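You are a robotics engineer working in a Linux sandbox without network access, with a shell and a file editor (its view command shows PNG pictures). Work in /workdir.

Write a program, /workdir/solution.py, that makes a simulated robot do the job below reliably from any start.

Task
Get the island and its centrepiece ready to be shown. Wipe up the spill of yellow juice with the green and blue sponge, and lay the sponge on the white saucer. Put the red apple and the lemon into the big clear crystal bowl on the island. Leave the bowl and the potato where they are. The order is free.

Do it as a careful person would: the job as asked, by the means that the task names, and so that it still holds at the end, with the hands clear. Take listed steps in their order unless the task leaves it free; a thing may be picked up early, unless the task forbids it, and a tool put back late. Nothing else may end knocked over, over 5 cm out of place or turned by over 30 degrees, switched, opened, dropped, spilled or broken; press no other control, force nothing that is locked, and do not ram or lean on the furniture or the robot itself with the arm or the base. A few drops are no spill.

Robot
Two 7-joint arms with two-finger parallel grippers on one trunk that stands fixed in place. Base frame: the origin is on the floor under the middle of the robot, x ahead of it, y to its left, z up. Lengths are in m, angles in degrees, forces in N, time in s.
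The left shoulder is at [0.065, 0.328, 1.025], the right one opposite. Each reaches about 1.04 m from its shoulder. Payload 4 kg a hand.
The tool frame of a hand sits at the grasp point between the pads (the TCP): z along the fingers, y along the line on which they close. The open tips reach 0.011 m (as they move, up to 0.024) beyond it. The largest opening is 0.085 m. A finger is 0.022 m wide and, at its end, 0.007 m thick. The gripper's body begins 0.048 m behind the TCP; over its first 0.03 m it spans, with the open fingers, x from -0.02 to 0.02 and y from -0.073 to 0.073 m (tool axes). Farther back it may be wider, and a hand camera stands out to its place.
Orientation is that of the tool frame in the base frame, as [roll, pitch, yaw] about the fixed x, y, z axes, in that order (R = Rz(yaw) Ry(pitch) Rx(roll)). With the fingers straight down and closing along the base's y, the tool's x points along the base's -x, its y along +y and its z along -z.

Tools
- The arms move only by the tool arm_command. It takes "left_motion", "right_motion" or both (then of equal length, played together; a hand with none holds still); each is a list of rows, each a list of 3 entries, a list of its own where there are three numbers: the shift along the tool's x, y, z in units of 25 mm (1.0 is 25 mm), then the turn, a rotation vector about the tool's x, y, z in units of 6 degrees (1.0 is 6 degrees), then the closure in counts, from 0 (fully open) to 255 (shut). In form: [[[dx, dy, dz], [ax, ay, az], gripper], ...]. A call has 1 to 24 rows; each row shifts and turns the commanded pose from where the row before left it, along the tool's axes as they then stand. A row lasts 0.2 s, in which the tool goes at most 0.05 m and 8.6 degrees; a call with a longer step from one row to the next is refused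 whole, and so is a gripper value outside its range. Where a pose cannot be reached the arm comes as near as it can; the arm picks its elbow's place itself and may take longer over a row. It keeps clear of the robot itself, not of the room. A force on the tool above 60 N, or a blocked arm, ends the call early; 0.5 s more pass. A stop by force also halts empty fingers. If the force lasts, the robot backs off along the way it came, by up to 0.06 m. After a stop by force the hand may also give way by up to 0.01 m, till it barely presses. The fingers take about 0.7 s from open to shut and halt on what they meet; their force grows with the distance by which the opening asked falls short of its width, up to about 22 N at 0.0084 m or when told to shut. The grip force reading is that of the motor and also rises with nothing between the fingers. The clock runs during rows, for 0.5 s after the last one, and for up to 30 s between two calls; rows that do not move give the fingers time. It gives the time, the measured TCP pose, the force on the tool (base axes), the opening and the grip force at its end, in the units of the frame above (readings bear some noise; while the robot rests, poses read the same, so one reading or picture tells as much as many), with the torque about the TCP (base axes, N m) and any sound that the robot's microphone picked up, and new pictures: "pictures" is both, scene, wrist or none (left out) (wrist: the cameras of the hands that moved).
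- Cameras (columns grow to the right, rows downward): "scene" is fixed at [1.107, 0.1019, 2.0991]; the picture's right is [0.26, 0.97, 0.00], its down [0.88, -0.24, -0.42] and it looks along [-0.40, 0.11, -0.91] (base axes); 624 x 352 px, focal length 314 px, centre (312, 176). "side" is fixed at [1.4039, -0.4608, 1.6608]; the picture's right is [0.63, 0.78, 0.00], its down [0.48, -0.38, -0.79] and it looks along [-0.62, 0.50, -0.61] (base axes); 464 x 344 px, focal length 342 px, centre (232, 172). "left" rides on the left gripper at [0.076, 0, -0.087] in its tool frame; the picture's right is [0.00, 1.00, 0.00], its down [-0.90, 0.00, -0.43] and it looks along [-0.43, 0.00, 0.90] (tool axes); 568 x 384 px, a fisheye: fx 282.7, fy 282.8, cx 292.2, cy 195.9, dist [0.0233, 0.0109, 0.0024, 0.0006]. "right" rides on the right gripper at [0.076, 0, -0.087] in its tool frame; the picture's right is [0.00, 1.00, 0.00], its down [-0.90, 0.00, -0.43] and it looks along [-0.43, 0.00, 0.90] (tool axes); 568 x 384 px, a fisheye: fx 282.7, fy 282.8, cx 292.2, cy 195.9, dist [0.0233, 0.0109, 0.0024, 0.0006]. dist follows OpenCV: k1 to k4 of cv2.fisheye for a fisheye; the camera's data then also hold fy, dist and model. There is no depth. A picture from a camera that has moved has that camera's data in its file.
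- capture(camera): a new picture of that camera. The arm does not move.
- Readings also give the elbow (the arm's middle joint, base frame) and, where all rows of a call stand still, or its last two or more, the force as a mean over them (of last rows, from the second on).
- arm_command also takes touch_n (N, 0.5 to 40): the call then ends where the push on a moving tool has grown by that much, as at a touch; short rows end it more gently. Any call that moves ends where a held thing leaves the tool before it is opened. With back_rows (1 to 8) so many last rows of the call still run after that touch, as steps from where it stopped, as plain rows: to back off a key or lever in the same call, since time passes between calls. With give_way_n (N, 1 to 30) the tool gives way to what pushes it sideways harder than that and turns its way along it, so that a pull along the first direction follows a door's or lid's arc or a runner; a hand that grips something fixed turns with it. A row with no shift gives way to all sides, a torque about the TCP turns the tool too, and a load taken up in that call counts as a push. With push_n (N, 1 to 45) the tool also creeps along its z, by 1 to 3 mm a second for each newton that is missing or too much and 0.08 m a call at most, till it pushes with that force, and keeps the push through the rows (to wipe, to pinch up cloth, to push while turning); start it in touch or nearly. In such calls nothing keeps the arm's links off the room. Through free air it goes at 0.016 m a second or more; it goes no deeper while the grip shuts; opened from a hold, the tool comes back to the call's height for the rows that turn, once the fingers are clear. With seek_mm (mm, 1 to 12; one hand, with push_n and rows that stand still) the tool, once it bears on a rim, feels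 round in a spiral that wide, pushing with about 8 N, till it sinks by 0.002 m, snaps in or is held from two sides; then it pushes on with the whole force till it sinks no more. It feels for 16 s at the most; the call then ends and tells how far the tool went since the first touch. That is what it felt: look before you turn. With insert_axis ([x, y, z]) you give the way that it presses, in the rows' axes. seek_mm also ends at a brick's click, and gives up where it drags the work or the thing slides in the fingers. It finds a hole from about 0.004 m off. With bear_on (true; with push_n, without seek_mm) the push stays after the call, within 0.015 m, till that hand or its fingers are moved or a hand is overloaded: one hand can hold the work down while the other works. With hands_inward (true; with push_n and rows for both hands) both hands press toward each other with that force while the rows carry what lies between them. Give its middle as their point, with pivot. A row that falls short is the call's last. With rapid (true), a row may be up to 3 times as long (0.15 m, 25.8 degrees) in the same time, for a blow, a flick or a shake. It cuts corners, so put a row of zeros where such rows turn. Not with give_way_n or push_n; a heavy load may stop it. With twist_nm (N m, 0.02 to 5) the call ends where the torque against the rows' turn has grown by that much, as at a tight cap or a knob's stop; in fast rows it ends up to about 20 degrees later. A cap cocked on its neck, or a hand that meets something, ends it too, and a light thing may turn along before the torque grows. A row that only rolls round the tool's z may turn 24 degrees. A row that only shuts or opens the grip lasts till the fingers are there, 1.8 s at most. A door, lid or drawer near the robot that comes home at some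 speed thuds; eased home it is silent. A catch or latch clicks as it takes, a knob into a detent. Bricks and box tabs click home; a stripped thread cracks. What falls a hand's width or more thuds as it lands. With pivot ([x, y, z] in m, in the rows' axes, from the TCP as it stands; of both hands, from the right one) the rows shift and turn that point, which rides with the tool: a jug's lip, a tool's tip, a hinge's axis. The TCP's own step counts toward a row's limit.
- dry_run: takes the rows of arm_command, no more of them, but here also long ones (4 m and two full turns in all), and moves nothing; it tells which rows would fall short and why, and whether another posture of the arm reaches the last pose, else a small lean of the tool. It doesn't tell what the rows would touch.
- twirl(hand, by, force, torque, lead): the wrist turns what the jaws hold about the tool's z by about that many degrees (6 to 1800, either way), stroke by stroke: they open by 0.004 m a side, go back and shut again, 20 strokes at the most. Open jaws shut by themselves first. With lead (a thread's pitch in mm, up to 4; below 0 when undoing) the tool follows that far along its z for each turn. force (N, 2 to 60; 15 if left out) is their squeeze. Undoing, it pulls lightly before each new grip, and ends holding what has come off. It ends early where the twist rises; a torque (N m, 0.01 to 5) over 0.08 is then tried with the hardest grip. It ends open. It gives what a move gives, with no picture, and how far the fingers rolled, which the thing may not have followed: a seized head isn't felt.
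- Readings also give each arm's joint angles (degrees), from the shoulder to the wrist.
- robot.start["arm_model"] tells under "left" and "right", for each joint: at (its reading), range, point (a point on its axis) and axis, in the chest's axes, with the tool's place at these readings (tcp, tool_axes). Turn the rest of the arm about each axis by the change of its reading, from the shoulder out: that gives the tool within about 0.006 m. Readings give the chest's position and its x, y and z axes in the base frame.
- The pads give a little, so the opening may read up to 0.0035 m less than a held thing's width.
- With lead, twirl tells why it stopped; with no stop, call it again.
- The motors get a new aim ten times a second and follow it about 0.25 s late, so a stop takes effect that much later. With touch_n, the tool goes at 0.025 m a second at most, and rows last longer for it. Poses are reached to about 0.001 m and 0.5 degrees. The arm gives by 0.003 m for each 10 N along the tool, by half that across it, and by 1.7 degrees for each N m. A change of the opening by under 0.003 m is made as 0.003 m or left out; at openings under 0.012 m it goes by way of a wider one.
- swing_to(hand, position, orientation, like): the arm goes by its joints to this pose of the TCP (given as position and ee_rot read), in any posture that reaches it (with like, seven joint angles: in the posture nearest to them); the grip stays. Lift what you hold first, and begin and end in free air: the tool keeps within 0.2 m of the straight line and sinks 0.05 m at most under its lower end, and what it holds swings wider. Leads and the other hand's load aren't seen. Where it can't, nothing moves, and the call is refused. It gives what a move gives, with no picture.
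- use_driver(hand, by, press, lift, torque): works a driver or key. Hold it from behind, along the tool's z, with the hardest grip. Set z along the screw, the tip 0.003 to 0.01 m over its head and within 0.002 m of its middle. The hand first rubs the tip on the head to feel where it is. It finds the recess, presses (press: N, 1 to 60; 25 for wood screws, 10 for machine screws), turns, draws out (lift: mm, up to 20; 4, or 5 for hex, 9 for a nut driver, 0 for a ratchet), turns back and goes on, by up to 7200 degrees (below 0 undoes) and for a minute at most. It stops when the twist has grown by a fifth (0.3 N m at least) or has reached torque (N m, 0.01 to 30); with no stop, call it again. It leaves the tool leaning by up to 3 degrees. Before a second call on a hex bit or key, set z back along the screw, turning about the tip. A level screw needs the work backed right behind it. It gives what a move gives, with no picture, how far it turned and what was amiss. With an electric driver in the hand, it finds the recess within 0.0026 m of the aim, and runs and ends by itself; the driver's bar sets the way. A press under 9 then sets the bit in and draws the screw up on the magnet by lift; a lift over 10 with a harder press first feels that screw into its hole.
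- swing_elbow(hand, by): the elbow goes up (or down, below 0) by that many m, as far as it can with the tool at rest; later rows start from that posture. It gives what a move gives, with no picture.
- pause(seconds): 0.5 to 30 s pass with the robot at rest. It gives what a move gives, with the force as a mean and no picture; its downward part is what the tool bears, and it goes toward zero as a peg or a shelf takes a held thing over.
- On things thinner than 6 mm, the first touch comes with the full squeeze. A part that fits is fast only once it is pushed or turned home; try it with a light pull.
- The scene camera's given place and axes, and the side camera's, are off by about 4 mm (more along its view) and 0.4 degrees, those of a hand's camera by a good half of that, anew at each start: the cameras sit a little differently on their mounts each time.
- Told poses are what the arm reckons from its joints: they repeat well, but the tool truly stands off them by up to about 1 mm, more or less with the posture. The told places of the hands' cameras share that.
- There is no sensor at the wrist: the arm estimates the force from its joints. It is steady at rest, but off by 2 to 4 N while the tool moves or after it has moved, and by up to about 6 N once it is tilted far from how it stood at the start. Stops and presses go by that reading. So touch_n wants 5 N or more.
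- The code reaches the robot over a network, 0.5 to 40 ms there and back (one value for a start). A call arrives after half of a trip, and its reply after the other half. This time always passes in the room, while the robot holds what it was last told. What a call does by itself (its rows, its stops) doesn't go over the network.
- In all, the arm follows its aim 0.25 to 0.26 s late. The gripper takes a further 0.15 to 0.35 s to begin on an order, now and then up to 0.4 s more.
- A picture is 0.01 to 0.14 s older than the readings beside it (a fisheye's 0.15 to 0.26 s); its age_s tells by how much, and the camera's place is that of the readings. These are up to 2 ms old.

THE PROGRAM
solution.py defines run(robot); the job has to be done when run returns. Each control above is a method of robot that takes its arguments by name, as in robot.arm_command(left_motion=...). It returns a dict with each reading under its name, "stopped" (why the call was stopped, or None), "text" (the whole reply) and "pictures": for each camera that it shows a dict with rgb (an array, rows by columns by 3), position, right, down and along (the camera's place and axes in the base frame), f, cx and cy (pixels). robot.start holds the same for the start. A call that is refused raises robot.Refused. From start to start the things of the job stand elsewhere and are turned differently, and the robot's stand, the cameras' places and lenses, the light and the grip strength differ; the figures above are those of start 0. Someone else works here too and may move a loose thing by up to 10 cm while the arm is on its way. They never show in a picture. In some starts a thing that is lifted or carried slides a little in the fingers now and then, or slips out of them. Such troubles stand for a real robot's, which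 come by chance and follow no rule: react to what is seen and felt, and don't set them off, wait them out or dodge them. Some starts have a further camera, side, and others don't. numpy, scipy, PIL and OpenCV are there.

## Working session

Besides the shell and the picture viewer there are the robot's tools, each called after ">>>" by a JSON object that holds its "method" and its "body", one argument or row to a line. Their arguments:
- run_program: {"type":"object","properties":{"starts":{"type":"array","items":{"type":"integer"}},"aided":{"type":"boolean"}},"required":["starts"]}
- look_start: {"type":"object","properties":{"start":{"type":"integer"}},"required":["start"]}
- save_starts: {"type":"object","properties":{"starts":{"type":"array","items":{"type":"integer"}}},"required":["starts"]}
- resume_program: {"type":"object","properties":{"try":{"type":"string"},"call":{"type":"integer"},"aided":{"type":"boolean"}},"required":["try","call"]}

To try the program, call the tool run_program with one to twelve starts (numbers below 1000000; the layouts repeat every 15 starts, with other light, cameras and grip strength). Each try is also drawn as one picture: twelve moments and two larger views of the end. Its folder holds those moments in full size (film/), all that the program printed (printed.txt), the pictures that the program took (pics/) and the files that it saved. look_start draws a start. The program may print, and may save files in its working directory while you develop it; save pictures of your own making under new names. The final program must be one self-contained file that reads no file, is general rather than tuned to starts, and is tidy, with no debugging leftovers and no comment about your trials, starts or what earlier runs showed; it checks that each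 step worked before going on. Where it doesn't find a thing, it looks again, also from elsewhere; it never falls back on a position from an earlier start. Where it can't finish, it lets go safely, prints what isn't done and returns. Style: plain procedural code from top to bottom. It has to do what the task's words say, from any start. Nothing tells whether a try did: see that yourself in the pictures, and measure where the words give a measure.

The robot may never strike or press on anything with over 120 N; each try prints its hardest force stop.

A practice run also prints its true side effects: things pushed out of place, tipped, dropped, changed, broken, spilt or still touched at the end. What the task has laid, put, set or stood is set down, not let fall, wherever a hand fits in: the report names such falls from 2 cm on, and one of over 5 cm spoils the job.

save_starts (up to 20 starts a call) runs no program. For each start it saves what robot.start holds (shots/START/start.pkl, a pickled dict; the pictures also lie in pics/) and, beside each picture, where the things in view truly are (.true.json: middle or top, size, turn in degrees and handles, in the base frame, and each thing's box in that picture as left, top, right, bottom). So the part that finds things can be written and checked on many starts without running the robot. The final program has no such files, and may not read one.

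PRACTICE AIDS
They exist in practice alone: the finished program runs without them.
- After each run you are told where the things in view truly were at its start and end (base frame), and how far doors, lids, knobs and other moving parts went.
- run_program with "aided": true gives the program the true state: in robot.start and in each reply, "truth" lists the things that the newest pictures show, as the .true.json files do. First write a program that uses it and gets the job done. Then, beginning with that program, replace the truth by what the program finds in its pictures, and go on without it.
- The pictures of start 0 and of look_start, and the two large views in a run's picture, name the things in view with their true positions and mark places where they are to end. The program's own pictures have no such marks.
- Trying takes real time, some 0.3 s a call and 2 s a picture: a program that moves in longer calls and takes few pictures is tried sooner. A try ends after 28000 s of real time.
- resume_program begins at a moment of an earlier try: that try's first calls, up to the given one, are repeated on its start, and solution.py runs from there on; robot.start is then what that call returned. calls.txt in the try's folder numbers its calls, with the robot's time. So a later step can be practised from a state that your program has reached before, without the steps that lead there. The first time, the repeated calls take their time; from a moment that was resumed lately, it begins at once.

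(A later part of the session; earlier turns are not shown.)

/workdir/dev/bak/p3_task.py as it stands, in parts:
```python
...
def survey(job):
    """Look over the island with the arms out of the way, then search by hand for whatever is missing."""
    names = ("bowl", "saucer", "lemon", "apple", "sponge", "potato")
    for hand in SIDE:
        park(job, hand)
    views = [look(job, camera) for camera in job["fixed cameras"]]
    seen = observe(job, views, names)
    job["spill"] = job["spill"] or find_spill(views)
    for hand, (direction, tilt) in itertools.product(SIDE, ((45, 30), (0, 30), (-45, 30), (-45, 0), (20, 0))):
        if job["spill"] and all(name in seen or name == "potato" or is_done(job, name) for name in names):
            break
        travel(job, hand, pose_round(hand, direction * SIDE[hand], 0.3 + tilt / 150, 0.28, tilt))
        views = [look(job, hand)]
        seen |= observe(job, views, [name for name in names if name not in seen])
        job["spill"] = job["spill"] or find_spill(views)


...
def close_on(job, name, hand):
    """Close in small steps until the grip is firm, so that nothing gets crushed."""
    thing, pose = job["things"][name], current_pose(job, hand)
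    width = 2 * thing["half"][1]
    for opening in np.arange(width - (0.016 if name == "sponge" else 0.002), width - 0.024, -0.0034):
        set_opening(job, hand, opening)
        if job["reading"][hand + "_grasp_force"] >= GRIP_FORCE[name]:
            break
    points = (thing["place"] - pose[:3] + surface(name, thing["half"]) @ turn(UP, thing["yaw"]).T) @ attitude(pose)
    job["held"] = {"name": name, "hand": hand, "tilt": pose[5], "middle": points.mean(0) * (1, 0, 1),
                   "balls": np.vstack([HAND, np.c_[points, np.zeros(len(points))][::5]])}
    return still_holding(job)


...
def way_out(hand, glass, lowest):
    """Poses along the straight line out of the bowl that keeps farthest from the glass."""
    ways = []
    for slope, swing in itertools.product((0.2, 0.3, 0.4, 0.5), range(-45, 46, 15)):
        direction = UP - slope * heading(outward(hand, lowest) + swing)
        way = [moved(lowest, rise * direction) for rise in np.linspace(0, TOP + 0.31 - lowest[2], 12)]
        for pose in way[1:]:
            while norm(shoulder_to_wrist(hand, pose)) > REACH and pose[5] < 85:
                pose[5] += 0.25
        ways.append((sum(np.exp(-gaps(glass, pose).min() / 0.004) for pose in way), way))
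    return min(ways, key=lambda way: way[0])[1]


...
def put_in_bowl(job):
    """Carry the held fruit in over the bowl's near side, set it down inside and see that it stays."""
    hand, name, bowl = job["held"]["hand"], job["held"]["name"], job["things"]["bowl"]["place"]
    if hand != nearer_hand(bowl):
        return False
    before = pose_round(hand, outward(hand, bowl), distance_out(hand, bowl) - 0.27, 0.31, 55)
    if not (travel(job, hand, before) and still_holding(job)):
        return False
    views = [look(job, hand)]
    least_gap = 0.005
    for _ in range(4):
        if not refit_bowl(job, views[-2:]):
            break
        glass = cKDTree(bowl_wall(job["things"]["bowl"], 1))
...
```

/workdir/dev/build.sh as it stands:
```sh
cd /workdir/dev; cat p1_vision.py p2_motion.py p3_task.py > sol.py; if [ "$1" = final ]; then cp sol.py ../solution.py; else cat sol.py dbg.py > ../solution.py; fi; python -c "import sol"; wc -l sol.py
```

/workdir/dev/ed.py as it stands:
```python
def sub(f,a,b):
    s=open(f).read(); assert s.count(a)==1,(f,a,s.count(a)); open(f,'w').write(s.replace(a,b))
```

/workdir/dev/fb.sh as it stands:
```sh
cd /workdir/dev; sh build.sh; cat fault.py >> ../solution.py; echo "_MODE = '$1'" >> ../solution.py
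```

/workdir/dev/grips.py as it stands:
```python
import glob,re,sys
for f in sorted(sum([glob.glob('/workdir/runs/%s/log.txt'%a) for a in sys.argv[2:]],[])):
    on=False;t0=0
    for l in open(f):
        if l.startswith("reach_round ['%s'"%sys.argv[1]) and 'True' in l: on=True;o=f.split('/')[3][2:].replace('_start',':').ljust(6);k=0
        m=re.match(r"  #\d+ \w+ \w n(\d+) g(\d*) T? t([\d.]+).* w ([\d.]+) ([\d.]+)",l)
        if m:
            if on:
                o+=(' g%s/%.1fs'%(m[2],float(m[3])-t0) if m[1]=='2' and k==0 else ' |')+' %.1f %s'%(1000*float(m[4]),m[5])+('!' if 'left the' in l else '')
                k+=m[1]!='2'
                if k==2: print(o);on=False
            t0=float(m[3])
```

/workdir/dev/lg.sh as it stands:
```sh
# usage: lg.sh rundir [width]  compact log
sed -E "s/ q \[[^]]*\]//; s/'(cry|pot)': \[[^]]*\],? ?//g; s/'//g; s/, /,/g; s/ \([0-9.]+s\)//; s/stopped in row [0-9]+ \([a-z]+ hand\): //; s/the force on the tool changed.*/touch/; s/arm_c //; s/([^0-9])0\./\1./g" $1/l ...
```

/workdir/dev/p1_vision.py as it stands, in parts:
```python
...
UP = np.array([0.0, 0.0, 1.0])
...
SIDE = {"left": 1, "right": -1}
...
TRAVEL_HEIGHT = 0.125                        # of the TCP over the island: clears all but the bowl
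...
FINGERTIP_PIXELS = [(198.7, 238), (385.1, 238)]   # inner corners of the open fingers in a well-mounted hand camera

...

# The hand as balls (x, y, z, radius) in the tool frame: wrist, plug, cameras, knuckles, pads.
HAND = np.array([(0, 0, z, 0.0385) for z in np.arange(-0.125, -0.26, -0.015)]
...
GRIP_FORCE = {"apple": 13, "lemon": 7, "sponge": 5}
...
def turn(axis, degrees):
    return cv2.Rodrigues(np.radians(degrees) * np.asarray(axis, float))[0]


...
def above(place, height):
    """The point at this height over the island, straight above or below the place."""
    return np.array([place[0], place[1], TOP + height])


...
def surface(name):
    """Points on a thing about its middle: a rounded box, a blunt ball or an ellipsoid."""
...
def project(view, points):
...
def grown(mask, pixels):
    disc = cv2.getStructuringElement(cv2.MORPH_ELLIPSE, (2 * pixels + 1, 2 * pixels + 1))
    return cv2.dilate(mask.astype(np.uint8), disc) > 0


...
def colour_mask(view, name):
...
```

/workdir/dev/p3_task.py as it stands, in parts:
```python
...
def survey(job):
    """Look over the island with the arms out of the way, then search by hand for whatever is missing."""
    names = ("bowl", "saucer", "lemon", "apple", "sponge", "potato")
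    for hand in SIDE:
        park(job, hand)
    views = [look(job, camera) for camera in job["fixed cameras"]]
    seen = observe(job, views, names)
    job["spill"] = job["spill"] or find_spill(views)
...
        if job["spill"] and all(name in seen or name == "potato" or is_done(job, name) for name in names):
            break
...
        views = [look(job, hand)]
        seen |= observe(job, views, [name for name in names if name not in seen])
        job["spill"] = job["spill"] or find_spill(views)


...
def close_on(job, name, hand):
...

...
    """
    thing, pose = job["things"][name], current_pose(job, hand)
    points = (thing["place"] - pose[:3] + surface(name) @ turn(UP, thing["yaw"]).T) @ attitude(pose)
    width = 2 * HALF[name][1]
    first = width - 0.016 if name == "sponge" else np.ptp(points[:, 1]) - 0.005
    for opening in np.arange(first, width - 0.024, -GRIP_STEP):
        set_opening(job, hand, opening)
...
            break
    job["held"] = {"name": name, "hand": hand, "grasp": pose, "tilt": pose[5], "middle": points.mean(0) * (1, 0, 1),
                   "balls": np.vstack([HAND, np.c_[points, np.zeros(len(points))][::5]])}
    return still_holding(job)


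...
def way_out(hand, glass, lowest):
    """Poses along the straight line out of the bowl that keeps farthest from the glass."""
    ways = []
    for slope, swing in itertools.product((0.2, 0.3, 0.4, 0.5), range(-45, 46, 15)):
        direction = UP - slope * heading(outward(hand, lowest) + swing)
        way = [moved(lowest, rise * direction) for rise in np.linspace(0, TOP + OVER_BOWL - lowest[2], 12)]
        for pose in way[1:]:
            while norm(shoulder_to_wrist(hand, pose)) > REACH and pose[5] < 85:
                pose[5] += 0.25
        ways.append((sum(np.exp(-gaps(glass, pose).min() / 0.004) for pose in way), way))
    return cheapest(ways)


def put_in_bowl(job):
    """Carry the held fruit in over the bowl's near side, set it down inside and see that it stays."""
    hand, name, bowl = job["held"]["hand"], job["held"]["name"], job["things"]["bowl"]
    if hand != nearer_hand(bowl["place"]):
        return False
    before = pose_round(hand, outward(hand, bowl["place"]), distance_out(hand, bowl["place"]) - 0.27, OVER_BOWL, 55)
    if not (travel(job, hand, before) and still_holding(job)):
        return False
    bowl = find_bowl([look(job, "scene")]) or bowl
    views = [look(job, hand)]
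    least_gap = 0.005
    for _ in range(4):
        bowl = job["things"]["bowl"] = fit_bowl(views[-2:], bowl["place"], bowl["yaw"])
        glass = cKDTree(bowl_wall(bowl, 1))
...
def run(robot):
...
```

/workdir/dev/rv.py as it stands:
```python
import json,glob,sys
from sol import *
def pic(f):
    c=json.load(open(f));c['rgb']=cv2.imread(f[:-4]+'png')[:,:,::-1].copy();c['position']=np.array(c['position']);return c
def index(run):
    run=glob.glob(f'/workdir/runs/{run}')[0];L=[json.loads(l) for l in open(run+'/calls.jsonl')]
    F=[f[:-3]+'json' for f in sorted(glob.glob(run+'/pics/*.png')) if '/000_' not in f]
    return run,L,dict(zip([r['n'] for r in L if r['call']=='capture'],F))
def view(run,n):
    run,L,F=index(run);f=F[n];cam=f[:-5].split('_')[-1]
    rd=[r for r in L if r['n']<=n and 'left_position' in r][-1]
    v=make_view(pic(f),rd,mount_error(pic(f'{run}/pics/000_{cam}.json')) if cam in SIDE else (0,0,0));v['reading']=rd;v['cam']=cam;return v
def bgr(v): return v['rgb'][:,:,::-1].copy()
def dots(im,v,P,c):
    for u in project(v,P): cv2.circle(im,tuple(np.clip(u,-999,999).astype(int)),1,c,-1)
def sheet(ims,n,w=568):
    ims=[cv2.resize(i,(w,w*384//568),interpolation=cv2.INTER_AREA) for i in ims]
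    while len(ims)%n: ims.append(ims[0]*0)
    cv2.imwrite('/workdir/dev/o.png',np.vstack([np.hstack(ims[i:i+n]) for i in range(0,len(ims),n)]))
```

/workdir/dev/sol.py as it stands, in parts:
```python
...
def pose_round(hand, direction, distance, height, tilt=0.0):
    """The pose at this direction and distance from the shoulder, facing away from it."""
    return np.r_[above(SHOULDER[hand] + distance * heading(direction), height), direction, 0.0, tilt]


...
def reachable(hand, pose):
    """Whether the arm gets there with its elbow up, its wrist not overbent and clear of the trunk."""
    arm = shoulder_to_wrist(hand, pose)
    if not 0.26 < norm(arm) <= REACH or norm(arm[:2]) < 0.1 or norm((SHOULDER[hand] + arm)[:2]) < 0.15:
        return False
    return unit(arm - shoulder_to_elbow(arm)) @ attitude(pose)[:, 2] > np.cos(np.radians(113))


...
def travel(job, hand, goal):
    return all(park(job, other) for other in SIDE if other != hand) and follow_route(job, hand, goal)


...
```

View /workdir/dev/o.png

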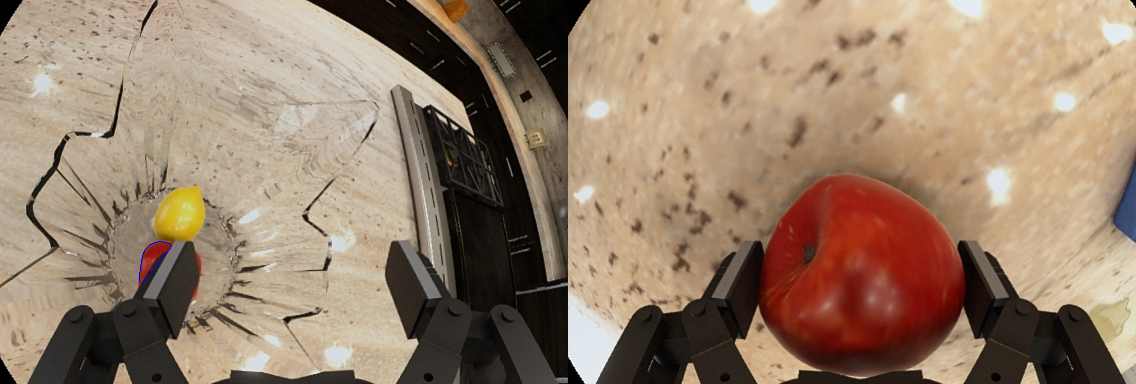

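```bash
cd /workdir/dev; python - <<'EOF'
from ed import sub
f='p3_task.py'
sub(f,'''    """Close in small steps until the grip is firm, so that nothing gets crushed."""
''','''    """Close in small steps, so that nothing gets crushed, until the grip is firm.

    A fruit must also hold the jaws well short of the opening asked, or their grip is not steady.
    """
''')
sub(f,'np.ptp(points[:, 1]) + 0.005','np.ptp(points[:, 1]) - 0.005')
sub(f,'''        if job["reading"][hand + "_grasp_force"] >= GRIP_FORCE[name]:
''','''        steady = name == "sponge" or job["reading"][hand + "_gripper_width"] > opening + 0.0018
        if steady and job["reading"][hand + "_grasp_force"] >= GRIP_FORCE[name]:
''')
sub(f,'''    for hand, (direction, tilt) in itertools.product(SIDE, ((45, 30), (0, 30), (-45, 30), (-45, 0), (20, 0))):
''','''    for hand, (direction, distance, tilt) in itertools.product(SIDE, LOOKOUTS):
''')
sub(f,'''        travel(job, hand, pose_round(hand, direction * SIDE[hand], 0.3 + tilt / 150, 0.28, tilt))
''','''        travel(job, hand, pose_round(hand, direction * SIDE[hand], distance, OVER_BOWL, tilt))
''')
sub(f,'- 0.27, 0.31, 55)','- 0.27, OVER_BOWL, 55)')
sub(f,'TOP + 0.31 - lowest[2]','TOP + OVER_BOWL - lowest[2]')
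sub('p1_vision.py','''FINGERTIP_PIXELS = ''','''OVER_BOWL = 0.31                             # of the TCP over the island: clears the bowl too
FINGERTIP_PIXELS = ''')
sub('p1_vision.py','''# The hand as balls''','''# Where a hand goes to search: direction (away from the other arm) and distance from its shoulder, and tilt.
LOOKOUTS = [(45, 0.5, 35), (0, 0.58, 60), (0, 0.5, 30), (-45, 0.5, 35), (-45, 0.3, 5), (20, 0.3, 5)]

# The hand as balls''')
EOF
sh fb.sh "noside blind"; python - <<'EOF'
from sol import *
for h in SIDE: print([bool(reachable(h,pose_round(h,d*SIDE[h],r,OVER_BOWL,t))) for d,r,t in LOOKOUTS])
print(np.ptp(surface('lemon')[:,1]),np.ptp(surface('apple')[:,1]))
EOF
```

```text
1031 sol.py
[True, True, True, True, True, True]
[True, True, True, True, True, True]
0.05750380195968101 0.07336691974166197
```

>>> {"method": "run_program", "body": {
  "starts": [153,157,158,159,150,155],
  "aided": true
}}

```text
start 153: the program ran to its end; ended at 294 s after 111 calls; force stops 0; side effects: none; picture: runs/016_start153/film.png
truly, at the start (base frame, m): sponge middle [0.501, -0.518, 0.941]; saucer middle [0.325, -0.739, 0.935], turned -162.0 degrees; apple middle [0.267, -0.195, 0.958], turned -64.0 degrees; crystal bowl middle [0.95, -0.37, 1.07], turned 169.0 degrees; lemon middle [0.574, -0.046, 0.953], turned -138.0 degrees; potato middle [0.563, -0.64, 0.951], turned -180.0 degrees
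truly, at the end (base frame, m): sponge middle [0.323, -0.738, 0.952]; saucer middle [0.325, -0.739, 0.935], turned -162.0 degrees; apple middle [0.955, -0.329, 0.994], turned -144.0 degrees; crystal bowl middle [0.95, -0.37, 1.07], turned 169.0 degrees; lemon middle [0.991, -0.387, 0.99], turned -178.0 degrees
The island is ready.
3 cams blind:bowl,saucer L A w S

start 157: the program ran to its end; ended at 223 s after 87 calls; force stops 0; side effects: none; picture: runs/016_start157/film.png
truly, at the start (base frame, m): sponge middle [0.441, -0.109, 0.941]; saucer middle [0.674, -0.287, 0.935], turned -29.0 degrees; apple middle [0.642, 0.28, 0.958], turned 4.0 degrees; crystal bowl middle [1.0, 0.18, 1.07], turned 169.0 degrees; lemon middle [0.416, 0.323, 0.953], turned -149.0 degrees
truly, at the end (base frame, m): sponge middle [0.671, -0.287, 0.952]; saucer middle [0.674, -0.287, 0.935], turned -29.0 degrees; apple middle [1.0, 0.142, 0.997], turned -30.0 degrees; crystal bowl middle [1.0, 0.18, 1.07], turned 169.0 degrees; lemon middle [1.043, 0.197, 0.99], turned 146.0 degrees
The island is ready.
3 cams blind:sponge,bowl L A w S

start 158: the program ran to its end; ended at 215 s after 84 calls; force stops 0; side effects: none; picture: runs/016_start158/film.png
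truly, at the start (base frame, m): sponge middle [0.388, -0.694, 0.941]; saucer middle [0.729, -0.8, 0.935], turned 161.0 degrees; apple middle [0.424, -0.232, 0.958], turned 129.0 degrees; crystal bowl middle [0.95, -0.37, 1.07], turned 169.0 degrees; lemon middle [0.381, -0.052, 0.953], turned -108.0 degrees
truly, at the end (base frame, m): sponge middle [0.732, -0.799, 0.952]; saucer middle [0.729, -0.8, 0.935], turned 161.0 degrees; apple middle [0.958, -0.326, 1.004], turned 74.0 degrees; crystal bowl middle [0.95, -0.37, 1.07], turned 169.0 degrees; lemon middle [0.99, -0.389, 0.99], turned 178.0 degrees
The island is ready.
3 cams blind:lemon,spill L A w S

start 159: the program ran to its end; ended at 214 s after 80 calls; force stops 0; side effects: none; picture: runs/016_start159/film.png
truly, at the start (base frame, m): sponge middle [0.857, -0.049, 0.941]; saucer middle [1.007, -0.153, 0.935], turned 102.0 degrees; apple middle [0.298, 0.161, 0.958], turned 92.0 degrees; crystal bowl middle [0.933, 0.41, 1.07], turned -146.0 degrees; lemon middle [0.577, 0.378, 0.953], turned 95.0 degrees
truly, at the end (base frame, m): sponge middle [1.01, -0.151, 0.952]; saucer middle [1.007, -0.153, 0.935], turned 102.0 degrees; apple middle [0.897, 0.429, 0.997], turned 86.0 degrees; crystal bowl middle [0.933, 0.41, 1.07], turned -146.0 degrees; lemon middle [0.97, 0.425, 0.99], turned -163.0 degrees
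The island is ready.
3 cams blind:sponge,lemon L A w S

start 150: the program ran to its end; ended at 220 s after 87 calls; force stops 0; side effects: none; picture: runs/016_start150/film.png
truly, at the start (base frame, m): sponge middle [0.649, 0.157, 0.941]; saucer middle [1.003, -0.112, 0.935], turned 72.0 degrees; apple middle [0.573, 0.298, 0.958], turned -90.0 degrees; crystal bowl middle [0.933, 0.41, 1.07], turned -146.0 degrees; lemon middle [0.354, 0.265, 0.953], turned 66.0 degrees
truly, at the end (base frame, m): sponge middle [1.002, -0.113, 0.952]; saucer middle [1.003, -0.112, 0.935], turned 72.0 degrees; apple middle [0.896, 0.424, 0.999], turned -62.0 degrees; crystal bowl middle [0.933, 0.41, 1.07], turned -147.0 degrees; lemon middle [0.966, 0.435, 0.99], turned 22.0 degrees
The island is ready.
3 cams blind:lemon,spill L A w S

start 155: the program ran to its end; ended at 243 s after 97 calls; force stops 0; side effects: none; picture: runs/016_start155/film.png
truly, at the start (base frame, m): sponge middle [0.491, -0.107, 0.941]; saucer middle [0.82, -0.346, 0.935], turned 71.0 degrees; apple middle [0.416, 0.033, 0.958], turned -72.0 degrees; crystal bowl middle [0.933, 0.41, 1.07], turned -146.0 degrees; lemon middle [0.478, 0.165, 0.953], turned -32.0 degrees
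truly, at the end (base frame, m): sponge middle [0.819, -0.344, 0.952]; saucer middle [0.82, -0.346, 0.935], turned 71.0 degrees; apple middle [0.914, 0.394, 0.999], turned -50.0 degrees; crystal bowl middle [0.933, 0.41, 1.07], turned -147.0 degrees; lemon middle [0.972, 0.43, 0.99], turned 56.0 degrees
The island is ready.
3 cams blind:sponge,bowl L A w S
```

```bash
cd /workdir/dev; python grips.py lemon '016*'; python grips.py apple '016*'; sh fb.sh "noside relay"
```

```text
6:150  g97/1.7s 55.3 9.1 | 55.6 7.0 | 55.3 6.7
6:153  g96/2.0s 56.1 8.3 | 56.1 7.3 | 56.1 7.2
6:155  g97/2.4s 59.1 12.0 | 59.1 12.4 | 59.1 12.6
6:157  g97/2.6s 55.6 11.0 | 55.6 10.2 | 55.6 11.2
6:158  g96/2.3s 55.5 8.9 | 55.2 9.1 | 55.2 7.6
6:159  g97/2.3s 55.9 6.6 g107/1.4s 54.7 12.6 | 54.7 13.5 | 54.7 13.3
6:150  g48/1.7s 74.0 15.0 | 74.0 14.6 | 74.0 14.8
6:153  g49/1.5s 73.6 13.2 | 73.6 13.7 | 73.6 13.7
6:155  g48/1.4s 72.4 6.0 g58/1.3s 72.1 12.1 g68/1.4s 71.6 20.5 | 71.6 20.9 | 71.6 20.9
6:157  g48/1.4s 72.8 17.2 | 73.3 17.7 | 73.3 18.0
6:158  g48/1.5s 72.5 14.3 | 72.5 14.2 | 72.5 13.9
6:159  g49/1.8s 72.7 8.1 g59/1.1s 72.7 14.2 | 72.7 14.7 | 72.7 14.3
1031 sol.py
```

>>> {"method": "run_program", "body": {
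  "starts": [165,166,170,172,177,178],
  "aided": true
}}

```text
start 165: the program ran to its end; ended at 332 s after 127 calls; force stops 0; side effects: none; picture: runs/017_start165/film.png
truly, at the start (base frame, m): sponge middle [0.649, 0.157, 0.941]; saucer middle [1.003, -0.112, 0.935], turned 72.0 degrees; apple middle [0.573, 0.298, 0.958], turned -90.0 degrees; crystal bowl middle [0.933, 0.41, 1.07], turned -146.0 degrees; lemon middle [0.354, 0.265, 0.953], turned 66.0 degrees
truly, at the end (base frame, m): sponge middle [1.006, -0.111, 0.952]; saucer middle [1.003, -0.112, 0.935], turned 72.0 degrees; apple middle [0.896, 0.429, 0.998], turned -55.0 degrees; crystal bowl middle [0.934, 0.41, 1.07], turned -146.0 degrees; lemon middle [0.974, 0.42, 0.991], turned 26.0 degrees
The island is ready.
3 cams L! s L A! s A w S! s S

start 166: the program ran to its end; ended at 291 s after 113 calls; force stops 0; side effects: none; picture: runs/017_start166/film.png
truly, at the start (base frame, m): sponge middle [0.289, 0.139, 0.941]; saucer middle [0.303, -0.172, 0.935], turned -16.0 degrees; apple middle [0.424, 0.46, 0.958], turned 157.0 degrees; crystal bowl middle [1.0, 0.18, 1.07], turned 169.0 degrees; lemon middle [0.524, 0.399, 0.953], turned -93.0 degrees; potato middle [0.578, -0.09, 0.951], turned -180.0 degrees
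truly, at the end (base frame, m): sponge middle [0.302, -0.169, 0.952]; saucer middle [0.303, -0.172, 0.935], turned -16.0 degrees; apple middle [0.985, 0.22, 0.998], turned 86.0 degrees; crystal bowl middle [1.0, 0.18, 1.07], turned 169.0 degrees; lemon middle [1.045, 0.172, 0.99], turned 163.0 degrees
The island is ready.
3 cams L! s L A! s A w S

start 170: the program ran to its end; ended at 325 s after 128 calls; force stops 0; side effects: none; picture: runs/017_start170/film.png
truly, at the start (base frame, m): sponge middle [0.491, -0.107, 0.941]; saucer middle [0.82, -0.346, 0.935], turned 71.0 degrees; apple middle [0.416, 0.033, 0.958], turned -72.0 degrees; crystal bowl middle [0.933, 0.41, 1.07], turned -146.0 degrees; lemon middle [0.478, 0.165, 0.953], turned -32.0 degrees
truly, at the end (base frame, m): sponge middle [0.818, -0.347, 0.952]; saucer middle [0.82, -0.346, 0.935], turned 71.0 degrees; apple middle [0.901, 0.408, 1.0], turned -41.0 degrees; crystal bowl middle [0.933, 0.41, 1.07], turned -146.0 degrees; lemon middle [0.966, 0.434, 0.989], turned 17.0 degrees
The island is ready.
3 cams L! s L A! s A w S! s S

start 172: the program ran to its end; ended at 328 s after 130 calls; force stops 0; side effects: none; picture: runs/017_start172/film.png
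truly, at the start (base frame, m): sponge middle [0.441, -0.109, 0.941]; saucer middle [0.674, -0.287, 0.935], turned -29.0 degrees; apple middle [0.642, 0.28, 0.958], turned 4.0 degrees; crystal bowl middle [1.0, 0.18, 1.07], turned 169.0 degrees; lemon middle [0.416, 0.323, 0.953], turned -149.0 degrees
truly, at the end (base frame, m): sponge middle [0.674, -0.284, 0.952]; saucer middle [0.674, -0.287, 0.935], turned -29.0 degrees; apple middle [0.974, 0.149, 0.994], turned 150.0 degrees; crystal bowl middle [1.0, 0.18, 1.07], turned 169.0 degrees; lemon middle [1.042, 0.184, 0.989], turned 136.0 degrees
The island is ready.
3 cams L! s L A! s A w S! s S

start 177: the program ran to its end; ended at 276 s after 111 calls; force stops 0; side effects: none; picture: runs/017_start177/film.png
truly, at the start (base frame, m): sponge middle [0.607, -0.446, 0.941]; saucer middle [0.396, -0.787, 0.935], turned -80.0 degrees; apple middle [0.415, -0.097, 0.958], turned 104.0 degrees; crystal bowl middle [0.95, -0.37, 1.07], turned 169.0 degrees; lemon middle [0.598, -0.17, 0.953], turned -166.0 degrees
truly, at the end (base frame, m): sponge middle [0.395, -0.786, 0.952]; saucer middle [0.396, -0.787, 0.935], turned -80.0 degrees; apple middle [0.963, -0.334, 0.994], turned 64.0 degrees; crystal bowl middle [0.95, -0.37, 1.07], turned 169.0 degrees; lemon middle [0.988, -0.398, 0.99], turned -169.0 degrees
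The island is ready.
3 cams L! s L A! s A w S

start 178: the program ran to its end; ended at 324 s after 126 calls; force stops 0; side effects: none; picture: runs/017_start178/film.png
truly, at the start (base frame, m): sponge middle [0.484, -0.158, 0.941]; saucer middle [0.766, -0.422, 0.935], turned 35.0 degrees; apple middle [0.418, 0.107, 0.958], turned 32.0 degrees; crystal bowl middle [0.933, 0.41, 1.07], turned -146.0 degrees; lemon middle [0.287, 0.129, 0.953], turned -58.0 degrees
truly, at the end (base frame, m): sponge middle [0.762, -0.422, 0.952]; saucer middle [0.766, -0.422, 0.935], turned 35.0 degrees; apple middle [0.905, 0.4, 1.0], turned 89.0 degrees; crystal bowl middle [0.933, 0.41, 1.07], turned -146.0 degrees; lemon middle [0.97, 0.424, 0.991], turned 17.0 degrees
The island is ready.
3 cams L! s L A! s A w S! s S
```

```bash
cd /workdir/dev; sh build.sh; grep "choose_grasp \['lemon\|sight \['lemon" ../runs/016_start155/log.txt | cut -c1-140 | head -9
cat > rel.py <<'EOF'
import glob,re,sys,collections
D=collections.defaultdict(list)
for f in sorted(sum([glob.glob('/workdir/runs/%s/log.txt'%a) for a in sys.argv[1:]],[])):
    low=None
    for l in open(f):
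        m=re.match(r"pick_up \['(\w+)",l)
        if m: name=m[1];low=None
        if l.startswith('lowest_pose') and 'None' not in l: low=eval(re.search(r'-> (\[.*?\])',l)[1])
        m=re.match(r"  #\d+ arm_c \w n\d+ g\d+ T t[\d.]+ (\[.*?\])",l)
        if m and low: z=eval(m[1])[2];t='T' if 'STOP' in l else ''
        if l.startswith('put_in_bowl') and low: D['ABC'[(low[1]<.3)+(low[1]<0)],name].append('%d/%d%s'%(1000*low[2]-925,1000*z-925,t))
for k in sorted(D): print(k,' '.join(D[k]))
EOF
python rel.py '01[1-7]*'
```

```text
1031 sol.py
    sight ['lemon'] -> {'place': [0.4852, 0.1672, 0.9535], 'yaw': 176.1652, 'base': 0.0, 'doubt': 0.0119} (0.0s)
choose_grasp ['lemon'] -> ['left', [0.4852, 0.1672, 0.9555, -3.8348, 0.0, 0.0]] (0.4s)
    sight ['lemon'] -> {'place': [0.4781, 0.1708, 0.9535], 'yaw': 168.6654, 'base': 0.0, 'doubt': 0.0165} (0.1s)
choose_grasp ['lemon'] -> ['left', [0.4781, 0.1708, 0.9555, -11.3346, 0.0, 0.0]] (0.2s)
    sight ['lemon'] -> {'place': [0.4439, 0.1648, 0.9535], 'yaw': 165.5998, 'base': 0.0, 'doubt': 0.0117} (0.1s)
choose_grasp ['lemon'] -> ['left', [0.4439, 0.1648, 0.9555, -14.4002, 0.0, 0.0]] (0.1s)
    sight ['lemon'] -> {'place': [0.4422, 0.175, 0.9535], 'yaw': 155.9854, 'base': 0.0, 'doubt': 0.0156} (0.1s)
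choose_grasp ['lemon'] -> ['left', [0.4422, 0.175, 0.9555, -24.0146, 0.0, 0.0]] (0.2s)
    sight ['lemon'] -> {'place': [0.4312, 0.18, 0.9535], 'yaw': 145.3597, 'base': 0.0, 'doubt': 0.0173} (0.1s)
('A', 'apple') 106/111T 103/113T 104/108T 103/108T 110/115T 104/111T 100/108T 104/108T 108/115T 101/107T 105/110T 106/116T 104/106T 110/115T 107/111 103/108T 104/110T 103/106
('A', 'lemon') 71/74T 71/73 72/74 71/72 71/72 71/74 71/73 72/72 70/71 71/72 72/73 71/72 71/73 69/73 70/72 73/73 72/73 71/75
('B', 'apple') 112/122T 112/121T 108/115T 113/123T 112/122T 113/125T 108/119T 123/125 114/118 110/117T 108/118T 113/119T 112/122T 114/126T 107/117T 116/129T 112/122T
('B', 'lemon') 105/105 107/107 107/106 107/108 107/106 108/109 105/106 107/107 107/106 107/107 108/107 105/106 109/109 107/107 106/106 109/109 106/106
('C', 'apple') 95/104T 92/110T 87/102T 86/108T 90/91 103/123T 90/93T 92/101T 90/91 90/107T 98/119T 94/104T 89/104T 92/104T 71/79T 89/97T 87/93T 91/91
('C', 'lemon') 70/75 72/73T 72/73T 72/72 70/74 70/70 70/75 71/73 70/72 70/75T 71/71 70/72 71/75T 71/73 79/101T 71/71 71/72 70/72
```

```bash
cd /workdir; sh dev/lg.sh runs/016_start155 175| awk '/survey/{c++} c==1' | grep -v "choose_g\|sight \[[as]" | sed -E 's/(spo|sau|app): \[[^]]*\],?//g' | head -32; cd dev; python - <<'EOF'
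from rv import *
R,L,F=index('016_start155');ims=[]
N=[n for n in F if 'left' in F[n].split('/')[-1]];print(N)
for n in N[3:9]:
    v=view('016_start155',n);im=bgr(v);m=colour_mask(v,'lemon');im[m&~ndimage.binary_erosion(m)]=(255,0,0);cv2.putText(im,str(n),(5,25),0,1,(0,0,255),2);ims.append(im)
sheet(ims,3,440)
EOF
```

```text
survey [] -> None
  #10 l n13 g0  t36.4 [.486,.166,1.056] [-4.0,-.0,.0] F [.4,-.6,.8] w .0853 .2 
  #11 capture left {lem: [.478,.165,.953],}
    sight [lemon] -> {place: [.4781,.1708,.9535],yaw: 168.6654,base: .0,doubt: .0165}
  #12 l n7 g0 T t40.1 [.478,.171,1.006] [-11.0,.0,-.0] F [-.9,-1.2,-.7] w .0853 .1 
  #13 capture left {lem: [.478,.165,.953],}
    sight [lemon] -> {place: [.4439,.1648,.9535],yaw: 165.5998,base: .0,doubt: .0117}
  #14 l n7 g0  t42.4 [.444,.165,1.055] [-14.0,.0,-.0] F [.5,-.9,-.3] w .0853 .1 
  #15 capture left {lem: [.478,.165,.953]}
    sight [lemon] -> {place: [.4422,.175,.9535],yaw: 155.9854,base: .0,doubt: .0156}
  #16 l n7 g0 T t46.0 [.442,.175,1.006] [-24.0,-.0,.0] F [.2,-1.1,1.0] w .0853 .0 
  #17 capture left {lem: [.478,.165,.953]}
    sight [lemon] -> {place: [.4312,.18,.9535],yaw: 145.3597,base: .0,doubt: .0173}
  #18 l n7 g0 T t49.5 [.432,.18,.955] [-34.0,.0,.0] F [-.3,-.9,.7] w .0853 .1 
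  #19 capture left {lem: [.478,.165,.953]}
    sight [lemon] -> {place: [.464,.1737,.9535],yaw: 115.0738,base: .0,doubt: .008}
  #20 l n11 g0  t52.8 [.463,.174,1.056] [-65.0,.0,.0] F [-.9,-.2,-.6] w .0853 .1 
  #21 capture left {lem: [.478,.165,.953],}
    sight [lemon] -> {place: [.4621,.1657,.9535],yaw: 123.2025,base: .0,doubt: .0119}
  #22 l n7 g0 T t56.5 [.462,.166,1.005] [-57.0,.0,-.0] F [-1.3,.0,1.0] w .0853 .0 
  #23 capture left {lem: [.478,.165,.953],}
    sight [lemon] -> {place: [.4706,.1634,.9535],yaw: 121.6887,base: .0,doubt: .0083}
  #24 l n6 g0 T t60.1 [.471,.163,.955] [-58.0,.0,-.0] F [.1,-.6,.3] w .0853 .0 
  #25 capture left {lem: [.478,.165,.953],}
    sight [lemon] -> {place: [.4801,.1663,.9535],yaw: 120.6265,base: .0,doubt: .0046}
reach_round [lemon,left] -> True
  #26 l n2 g97  t62.5 [.471,.163,.957] [-58.0,.0,-.0] F [-.4,.8,2.1] w .0591 12.0 
close_on [lemon,left] -> True
  #27 l n5 g97  t64.1 [.471,.163,1.016] [-58.0,.0,-.0] F [-.2,-.3,-2.3] w .0591 12.4 
pick_up [lemon] -> True
  #28 l n22 g97  t69.0 [.664,.385,1.234] [5.0,-.0,55.0] F [-.5,1.2,-2.2] w .0591 12.6 
  #29 capture scene {lem: [.668,.385,1.233]}
[5, 7, 9, 11, 13, 15, 17, 19, 21, 23, 25, 30, 32, 37, 41, 43, 45, 52, 54, 59, 93, 95]
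```

View /workdir/dev/o.png

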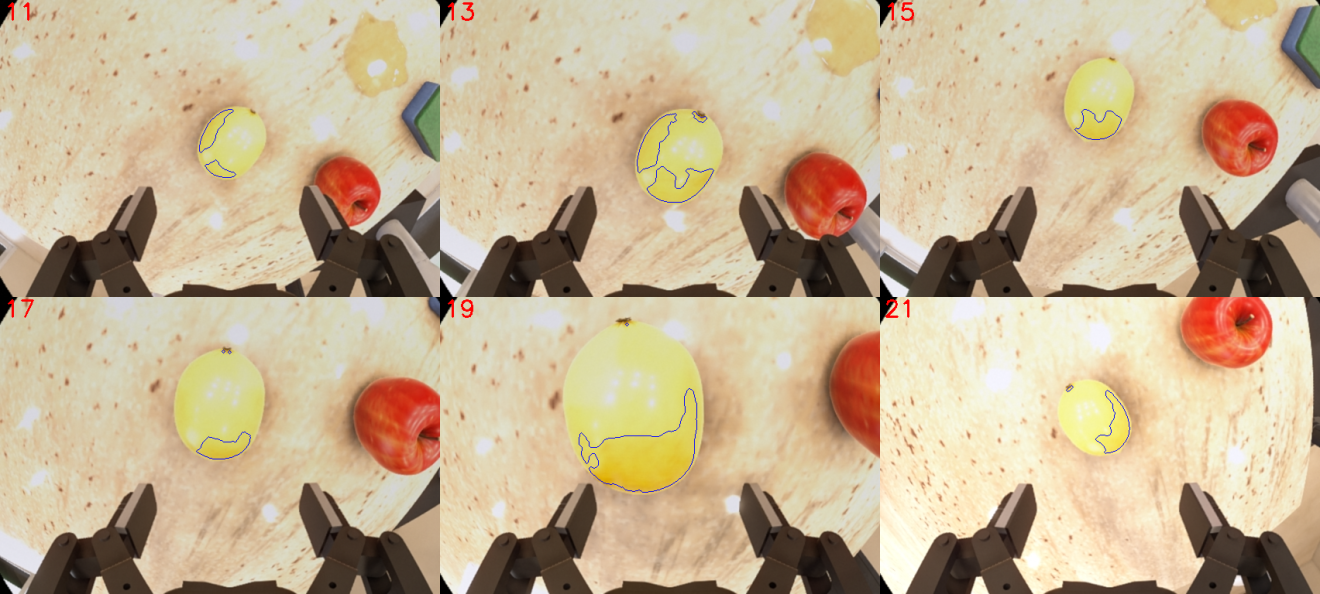

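```bash
cd /workdir/dev
cat > doubts.py <<'EOF'
import glob,re,sys,collections,numpy as np
D=collections.defaultdict(list)
for f in sorted(sum([glob.glob('/workdir/runs/%s/log.txt'%a) for a in sys.argv[1:]],[])):
    cur=[]
    for l in open(f):
        m=re.match(r'  #(\d+) capture (\w+)',l)
        if m: cap=int(m[1]);cam=m[2]
        m=re.match(r"    sight \['(\w+)'\] -> \{'place': (\[.*?\]).*'doubt': ([\d.]+)",l)
        if m and cam in('left','right'): cur.append((m[1],cap,float(m[3])))
        if l.startswith(('handle','survey')): cur=[]
        m=re.match(r"reach_round \['(\w+)",l)
        if m:
            for n,c,d in cur:
                if n==m[1]: D[n].append((round(1000*d,1),f.split('/')[3].replace('_start',':'),c))
for n,L in D.items(): print(n,len(L),np.percentile([x[0] for x in L],[50,90,97]),sorted(L)[::-1][:16])
EOF
python doubts.py '01*'; df -h /workdir | tail -1; du -sh ../shots
```

```text
lemon 279 [2.7   4.1   4.566] [(17.3, '016:155', 17), (16.5, '016:155', 11), (15.6, '016:155', 15), (11.9, '016:155', 21), (11.7, '016:155', 13), (8.3, '016:155', 23), (8.0, '016:155', 19), (4.6, '016:155', 25), (4.6, '014:138', 12), (4.5, '015:158', 20), (4.5, '013:123', 10), (4.5, '012:113', 11), (4.5, '012:108', 11), (4.5, '011:100', 10), (4.5, '010:10', 10), (4.4, '011:17', 10)]
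apple 262 [1.9   3.3   3.817] [(7.1, '016:155', 45), (5.7, '013:120', 61), (5.6, '013:122', 58), (5.3, '013:124', 65), (4.5, '013:129', 62), (4.2, '013:123', 61), (3.9, '013:122', 56), (3.9, '011:100', 31), (3.8, '014:138', 37), (3.8, '013:124', 63), (3.8, '010:14', 32), (3.8, '010:10', 30), (3.7, '013:123', 47), (3.7, '012:108', 32), (3.6, '016:153', 48), (3.6, '014:138', 31)]
sponge 253 [3.8 5.  5.4] [(11.2, '014:144', 62), (5.7, '010:13', 55), (5.6, '016:155', 69), (5.5, '015:154', 62), (5.5, '013:124', 82), (5.4, '015:158', 135), (5.4, '015:154', 64), (5.4, '014:148', 67), (5.4, '014:138', 56), (5.4, '013:124', 98), (5.4, '011:29', 54), (5.4, '010:8', 52), (5.3, '016:158', 63), (5.3, '015:154', 66), (5.3, '013:124', 84), (5.2, '017:172', 89)]
/dev/vda        252G  3.0G   79G   4% /
287M	../shots
```

>>> {"method": "save_starts", "body": {
  "starts": [200,201,202,203,204,205,206,207,208,209,210,211,212,213,214,215,216,217,218,219]
}}

```text
shots/200: start.pkl, pics/000_scene.true.json, pics/000_right.true.json, pics/000_left.true.json, pics/000_side.true.json
shots/201: start.pkl, pics/000_scene.true.json, pics/000_right.true.json, pics/000_left.true.json, pics/000_side.true.json
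shots/202: start.pkl, pics/000_scene.true.json, pics/000_right.true.json, pics/000_left.true.json, pics/000_side.true.json
shots/203: start.pkl, pics/000_scene.true.json, pics/000_right.true.json, pics/000_left.true.json, pics/000_side.true.json
shots/204: start.pkl, pics/000_scene.true.json, pics/000_right.true.json, pics/000_left.true.json, pics/000_side.true.json
shots/205: start.pkl, pics/000_scene.true.json, pics/000_right.true.json, pics/000_left.true.json, pics/000_side.true.json
shots/206: start.pkl, pics/000_scene.true.json, pics/000_right.true.json, pics/000_left.true.json, pics/000_side.true.json
shots/207: start.pkl, pics/000_scene.true.json, pics/000_right.true.json, pics/000_left.true.json, pics/000_side.true.json
shots/208: start.pkl, pics/000_scene.true.json, pics/000_right.true.json, pics/000_left.true.json, pics/000_side.true.json
shots/209: start.pkl, pics/000_scene.true.json, pics/000_right.true.json, pics/000_left.true.json, pics/000_side.true.json
shots/210: start.pkl, pics/000_scene.true.json, pics/000_right.true.json, pics/000_left.true.json, pics/000_side.true.json
shots/211: start.pkl, pics/000_scene.true.json, pics/000_right.true.json, pics/000_left.true.json, pics/000_side.true.json
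shots/212: start.pkl, pics/000_scene.true.json, pics/000_right.true.json, pics/000_left.true.json, pics/000_side.true.json
shots/213: start.pkl, pics/000_scene.true.json, pics/000_right.true.json, pics/000_left.true.json, pics/000_side.true.json
shots/214: start.pkl, pics/000_scene.true.json, pics/000_right.true.json, pics/000_left.true.json, pics/000_side.true.json
shots/215: start.pkl, pics/000_scene.true.json, pics/000_right.true.json, pics/000_left.true.json, pics/000_side.true.json
shots/216: start.pkl, pics/000_scene.true.json, pics/000_right.true.json, pics/000_left.true.json, pics/000_side.true.json
shots/217: start.pkl, pics/000_scene.true.json, pics/000_right.true.json, pics/000_left.true.json, pics/000_side.true.json
shots/218: start.pkl, pics/000_scene.true.json, pics/000_right.true.json, pics/000_left.true.json, pics/000_side.true.json
shots/219: start.pkl, pics/000_scene.true.json, pics/000_right.true.json, pics/000_left.true.json, pics/000_side.true.json
```

```bash
cd /workdir/dev; python - <<'EOF'
from rv import *
for s in(150,153,155,157,158,159):
    print(s,[round(float(abs(cv2.imread(f'../runs/015_start{s}/pics/000_{c}.png').astype(int)-cv2.imread(f'../runs/016_start{s}/pics/000_{c}.png')).mean()),2) for c in('scene','left','right')])
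ims=[]
for run in('015_start155','016_start155'):
    R,L,F=index(run)
    ims+=[cv2.imread(R+'/pics/000_left.png')]
    N=[n for n in F if 'left' in F[n].split('/')[-1]];print(N)
    ims+=[bgr(view(run,n)) for n in((24,26) if run[2]=='5' else (11,45))]
sheet(ims,3,440)
EOF
```

```text
150 [0.0, 0.0, 0.0]
153 [0.0, 0.0, 0.0]
155 [0.0, 0.0, 0.0]
157 [0.0, 0.0, 0.0]
158 [0.0, 0.0, 0.0]
159 [0.0, 0.0, 0.0]
[5, 7, 9, 13, 15, 24, 26, 28, 37, 39, 41, 45, 47, 57, 59, 61, 69, 71, 76, 80, 82, 84, 94, 96, 101]
[5, 7, 9, 11, 13, 15, 17, 19, 21, 23, 25, 30, 32, 37, 41, 43, 45, 52, 54, 59, 93, 95]
```

View /workdir/dev/o.png

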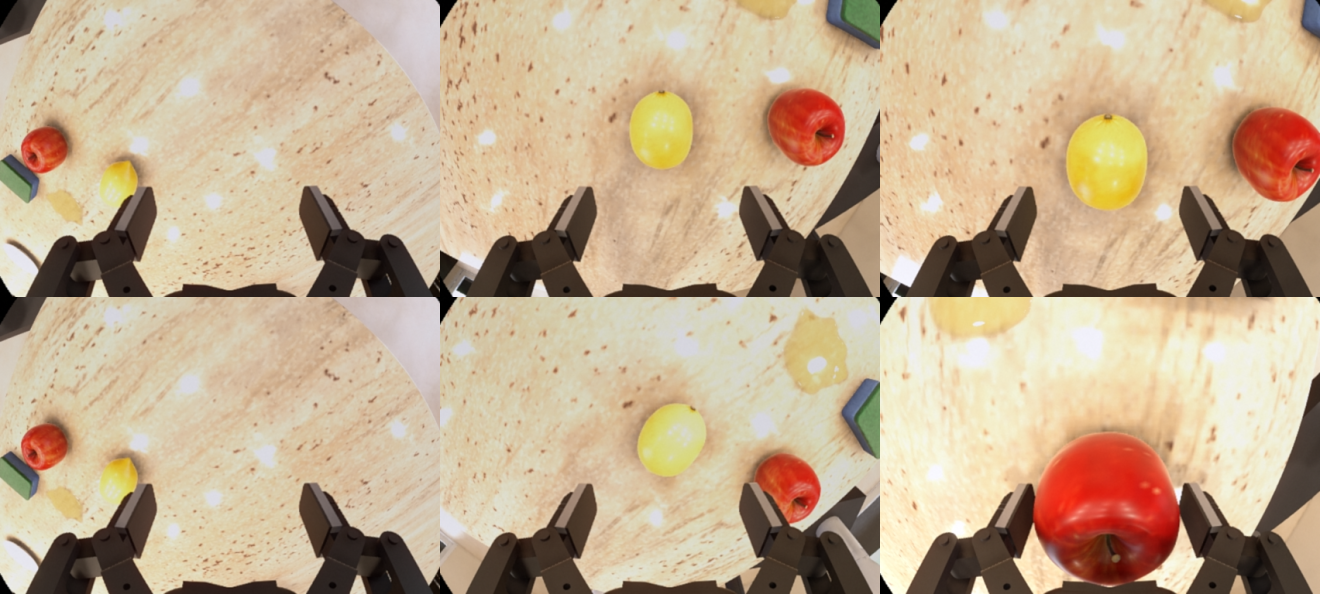

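```bash
cd /workdir/dev; python - <<'EOF'
from rv import *
import os
def B(f): return int(np.median(cv2.imread(f[:-4]+'png')[20:230,100:470,0]))
for run in('015_start155','016_start155','016_start150','016_start153','016_start157','016_start159','011_start29','010_start66'):
    R,L,F=index(run)
    for cam in SIDE:
        N=[n for n in F if cam in F[n].split('/')[-1]]
        if N: print(run,cam,B(f'{R}/pics/000_{cam}.json'),'|',' '.join('%d'%B(F[n]) for n in N))
    print('   scene',[B(F[n]) for n in F if 'scene' in F[n]])
print(open(F[max(F)]).read()[:600])
EOF
```

```text
015_start155 left 167 | 203 179 180 163 165 158 165 170 186 183 182 173 180 161 165 164 181 193 194 172 163 173 187 185 200
015_start155 right 164 | 209 203 202 196 179 184 205 201 226 216
   scene [137, 137, 139, 140, 139]
016_start155 left 167 | 210 198 191 170 169 170 163 159 192 192 179 199 215 204 187 183 189 188 208 212 202 199
016_start155 right 164 | 180 144 147 151 158 178 177 194
   scene [137, 139, 140, 139]
016_start150 left 157 | 175 173 177 194 165 136 145 135 174 198 175 149 148 151 190 179 189
016_start150 right 160 | 175 132 142 149 141 170 141 137
   scene [135, 135, 135, 136]
016_start153 left 176 | 218 193 206 197 190 175 203 197 203 202 181 169
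016_start153 right 185 | 206 205 182 175 149 192 206 219 206 160 170 209 176 203 184 170 153 192 199 219 214 217 229 190
   scene [168, 167, 167, 169]
016_start157 left 181 | 186 189 178 172 174 139 185 168 188 155 157 137 180 180 199 186 188
016_start157 right 190 | 188 174 168 159 158 188 152 167
   scene [165, 162, 162, 168]
016_start159 left 179 | 199 200 173 177 166 201 207 187 185 180 155 193 196 203
016_start159 right 187 | 205 191 194 188 194 203 149 179
   scene [167, 168, 168, 167]
011_start29 right 201 | 170 147 143 222 234 231 205 185 169 237 224 226 206 227 191 219 217 247 227 236
   scene [151, 148, 148, 152]
010_start66 left 163 | 150 139 132 150 151 149 125 132 124 152 139 155 160 133 123 159 146 153 152 150
   scene [236, 238]
{"position": [0.8674, -0.6942, 1.8265], "right": [0.9476, 0.3196, 0.0], "down": [0.2047, -0.6069, -0.768], "along": [-0.2454, 0.7277, -0.6405], "f": 306.1, "cx": 232.0, "cy": 172.0, "age_s": 0.028}
```

```bash
cd /workdir/dev; python - <<'EOF'
from rv import *
ims=[]
for run,n in(('015_start155',24),('016_start155',11),('016_start155',17),('016_start155',19),('016_start155',21)):
    v=view(run,n);P=above((.478,.165),.0285)+surface('lemon')@turn(UP,-32).T
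    m=np.zeros(v['red'].shape,np.uint8);cv2.fillConvexPoly(m,cv2.convexHull(project(v,P).astype(np.int32)),1)
    i=ndimage.binary_erosion(m,iterations=7);o=grown(m,30)&~grown(m,9)&v['open']
    print(run,n,'rgb',np.median(v['rgb'][i],0),np.median(v['rgb'][o],0))
    for k,a in(('yellow',v['yellow']),('red',v['red']),('y-2r',v['yellow']-2*v['red'])): print('   ',k,np.percentile(a[i],[2,10,50,90,98]).round(2),np.percentile(a[o],[2,50,90,98]).round(2))
    if n in(11,19,21): ims+=[cv2.applyColorMap(np.clip(a*400+50,0,255).astype(np.uint8),cv2.COLORMAP_TURBO) for a in(v['yellow'],v['yellow']-2*v['red'])]
sheet(ims[::2]+ims[1::2],3,440)
EOF
```

```text
015_start155 24 rgb [221. 211.  97.] [212. 178. 140.]
    yellow [0.1  0.23 0.52 0.82 0.99] [-0.04  0.02  0.05  0.07]
    red [-0.1  -0.09 -0.05  0.01  0.05] [0.02 0.07 0.1  0.11]
    y-2r [0.26 0.39 0.63 0.82 0.93] [-0.18 -0.12 -0.08 -0.05]
016_start155 11 rgb [216. 215. 131.] [215. 193. 156.]
    yellow [-0.06  0.05  0.31  0.55  0.63] [-0.03  0.03  0.08  0.1 ]
    red [-0.05 -0.05 -0.04 -0.    0.02] [-0.03  0.07  0.13  0.15]
    y-2r [0.03 0.13 0.39 0.57 0.61] [-0.21 -0.1   0.01  0.03]
016_start155 17 rgb [215. 214. 130.] [214. 190. 154.]
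    yellow [-0.05  0.06  0.28  0.52  0.83] [-0.2   0.01  0.06  0.09]
    red [-0.05 -0.05 -0.05  0.01  0.09] [-0.05  0.07  0.11  0.15]
    y-2r [-0.01  0.15  0.38  0.55  0.72] [-0.22 -0.12 -0.04 -0.01]
016_start155 19 rgb [223. 220. 124.] [220. 193. 154.]
    yellow [-0.11  0.01  0.31  0.92  1.23] [-0.25 -0.02  0.06  0.11]
    red [-0.05 -0.05 -0.04  0.1   0.15] [-0.05  0.08  0.15  0.18]
    y-2r [-0.2   0.1   0.39  0.78  0.99] [-0.3  -0.18 -0.06  0.13]
016_start155 21 rgb [247. 245. 151.] [245. 220. 179.]
    yellow [0.   0.12 0.3  0.6  0.73] [-0.04  0.02  0.1   0.12]
    red [-0.04 -0.04 -0.03  0.02  0.06] [-0.01  0.08  0.16  0.19]
    y-2r [0.07 0.18 0.36 0.57 0.65] [-0.26 -0.13 -0.03 -0.01]
```

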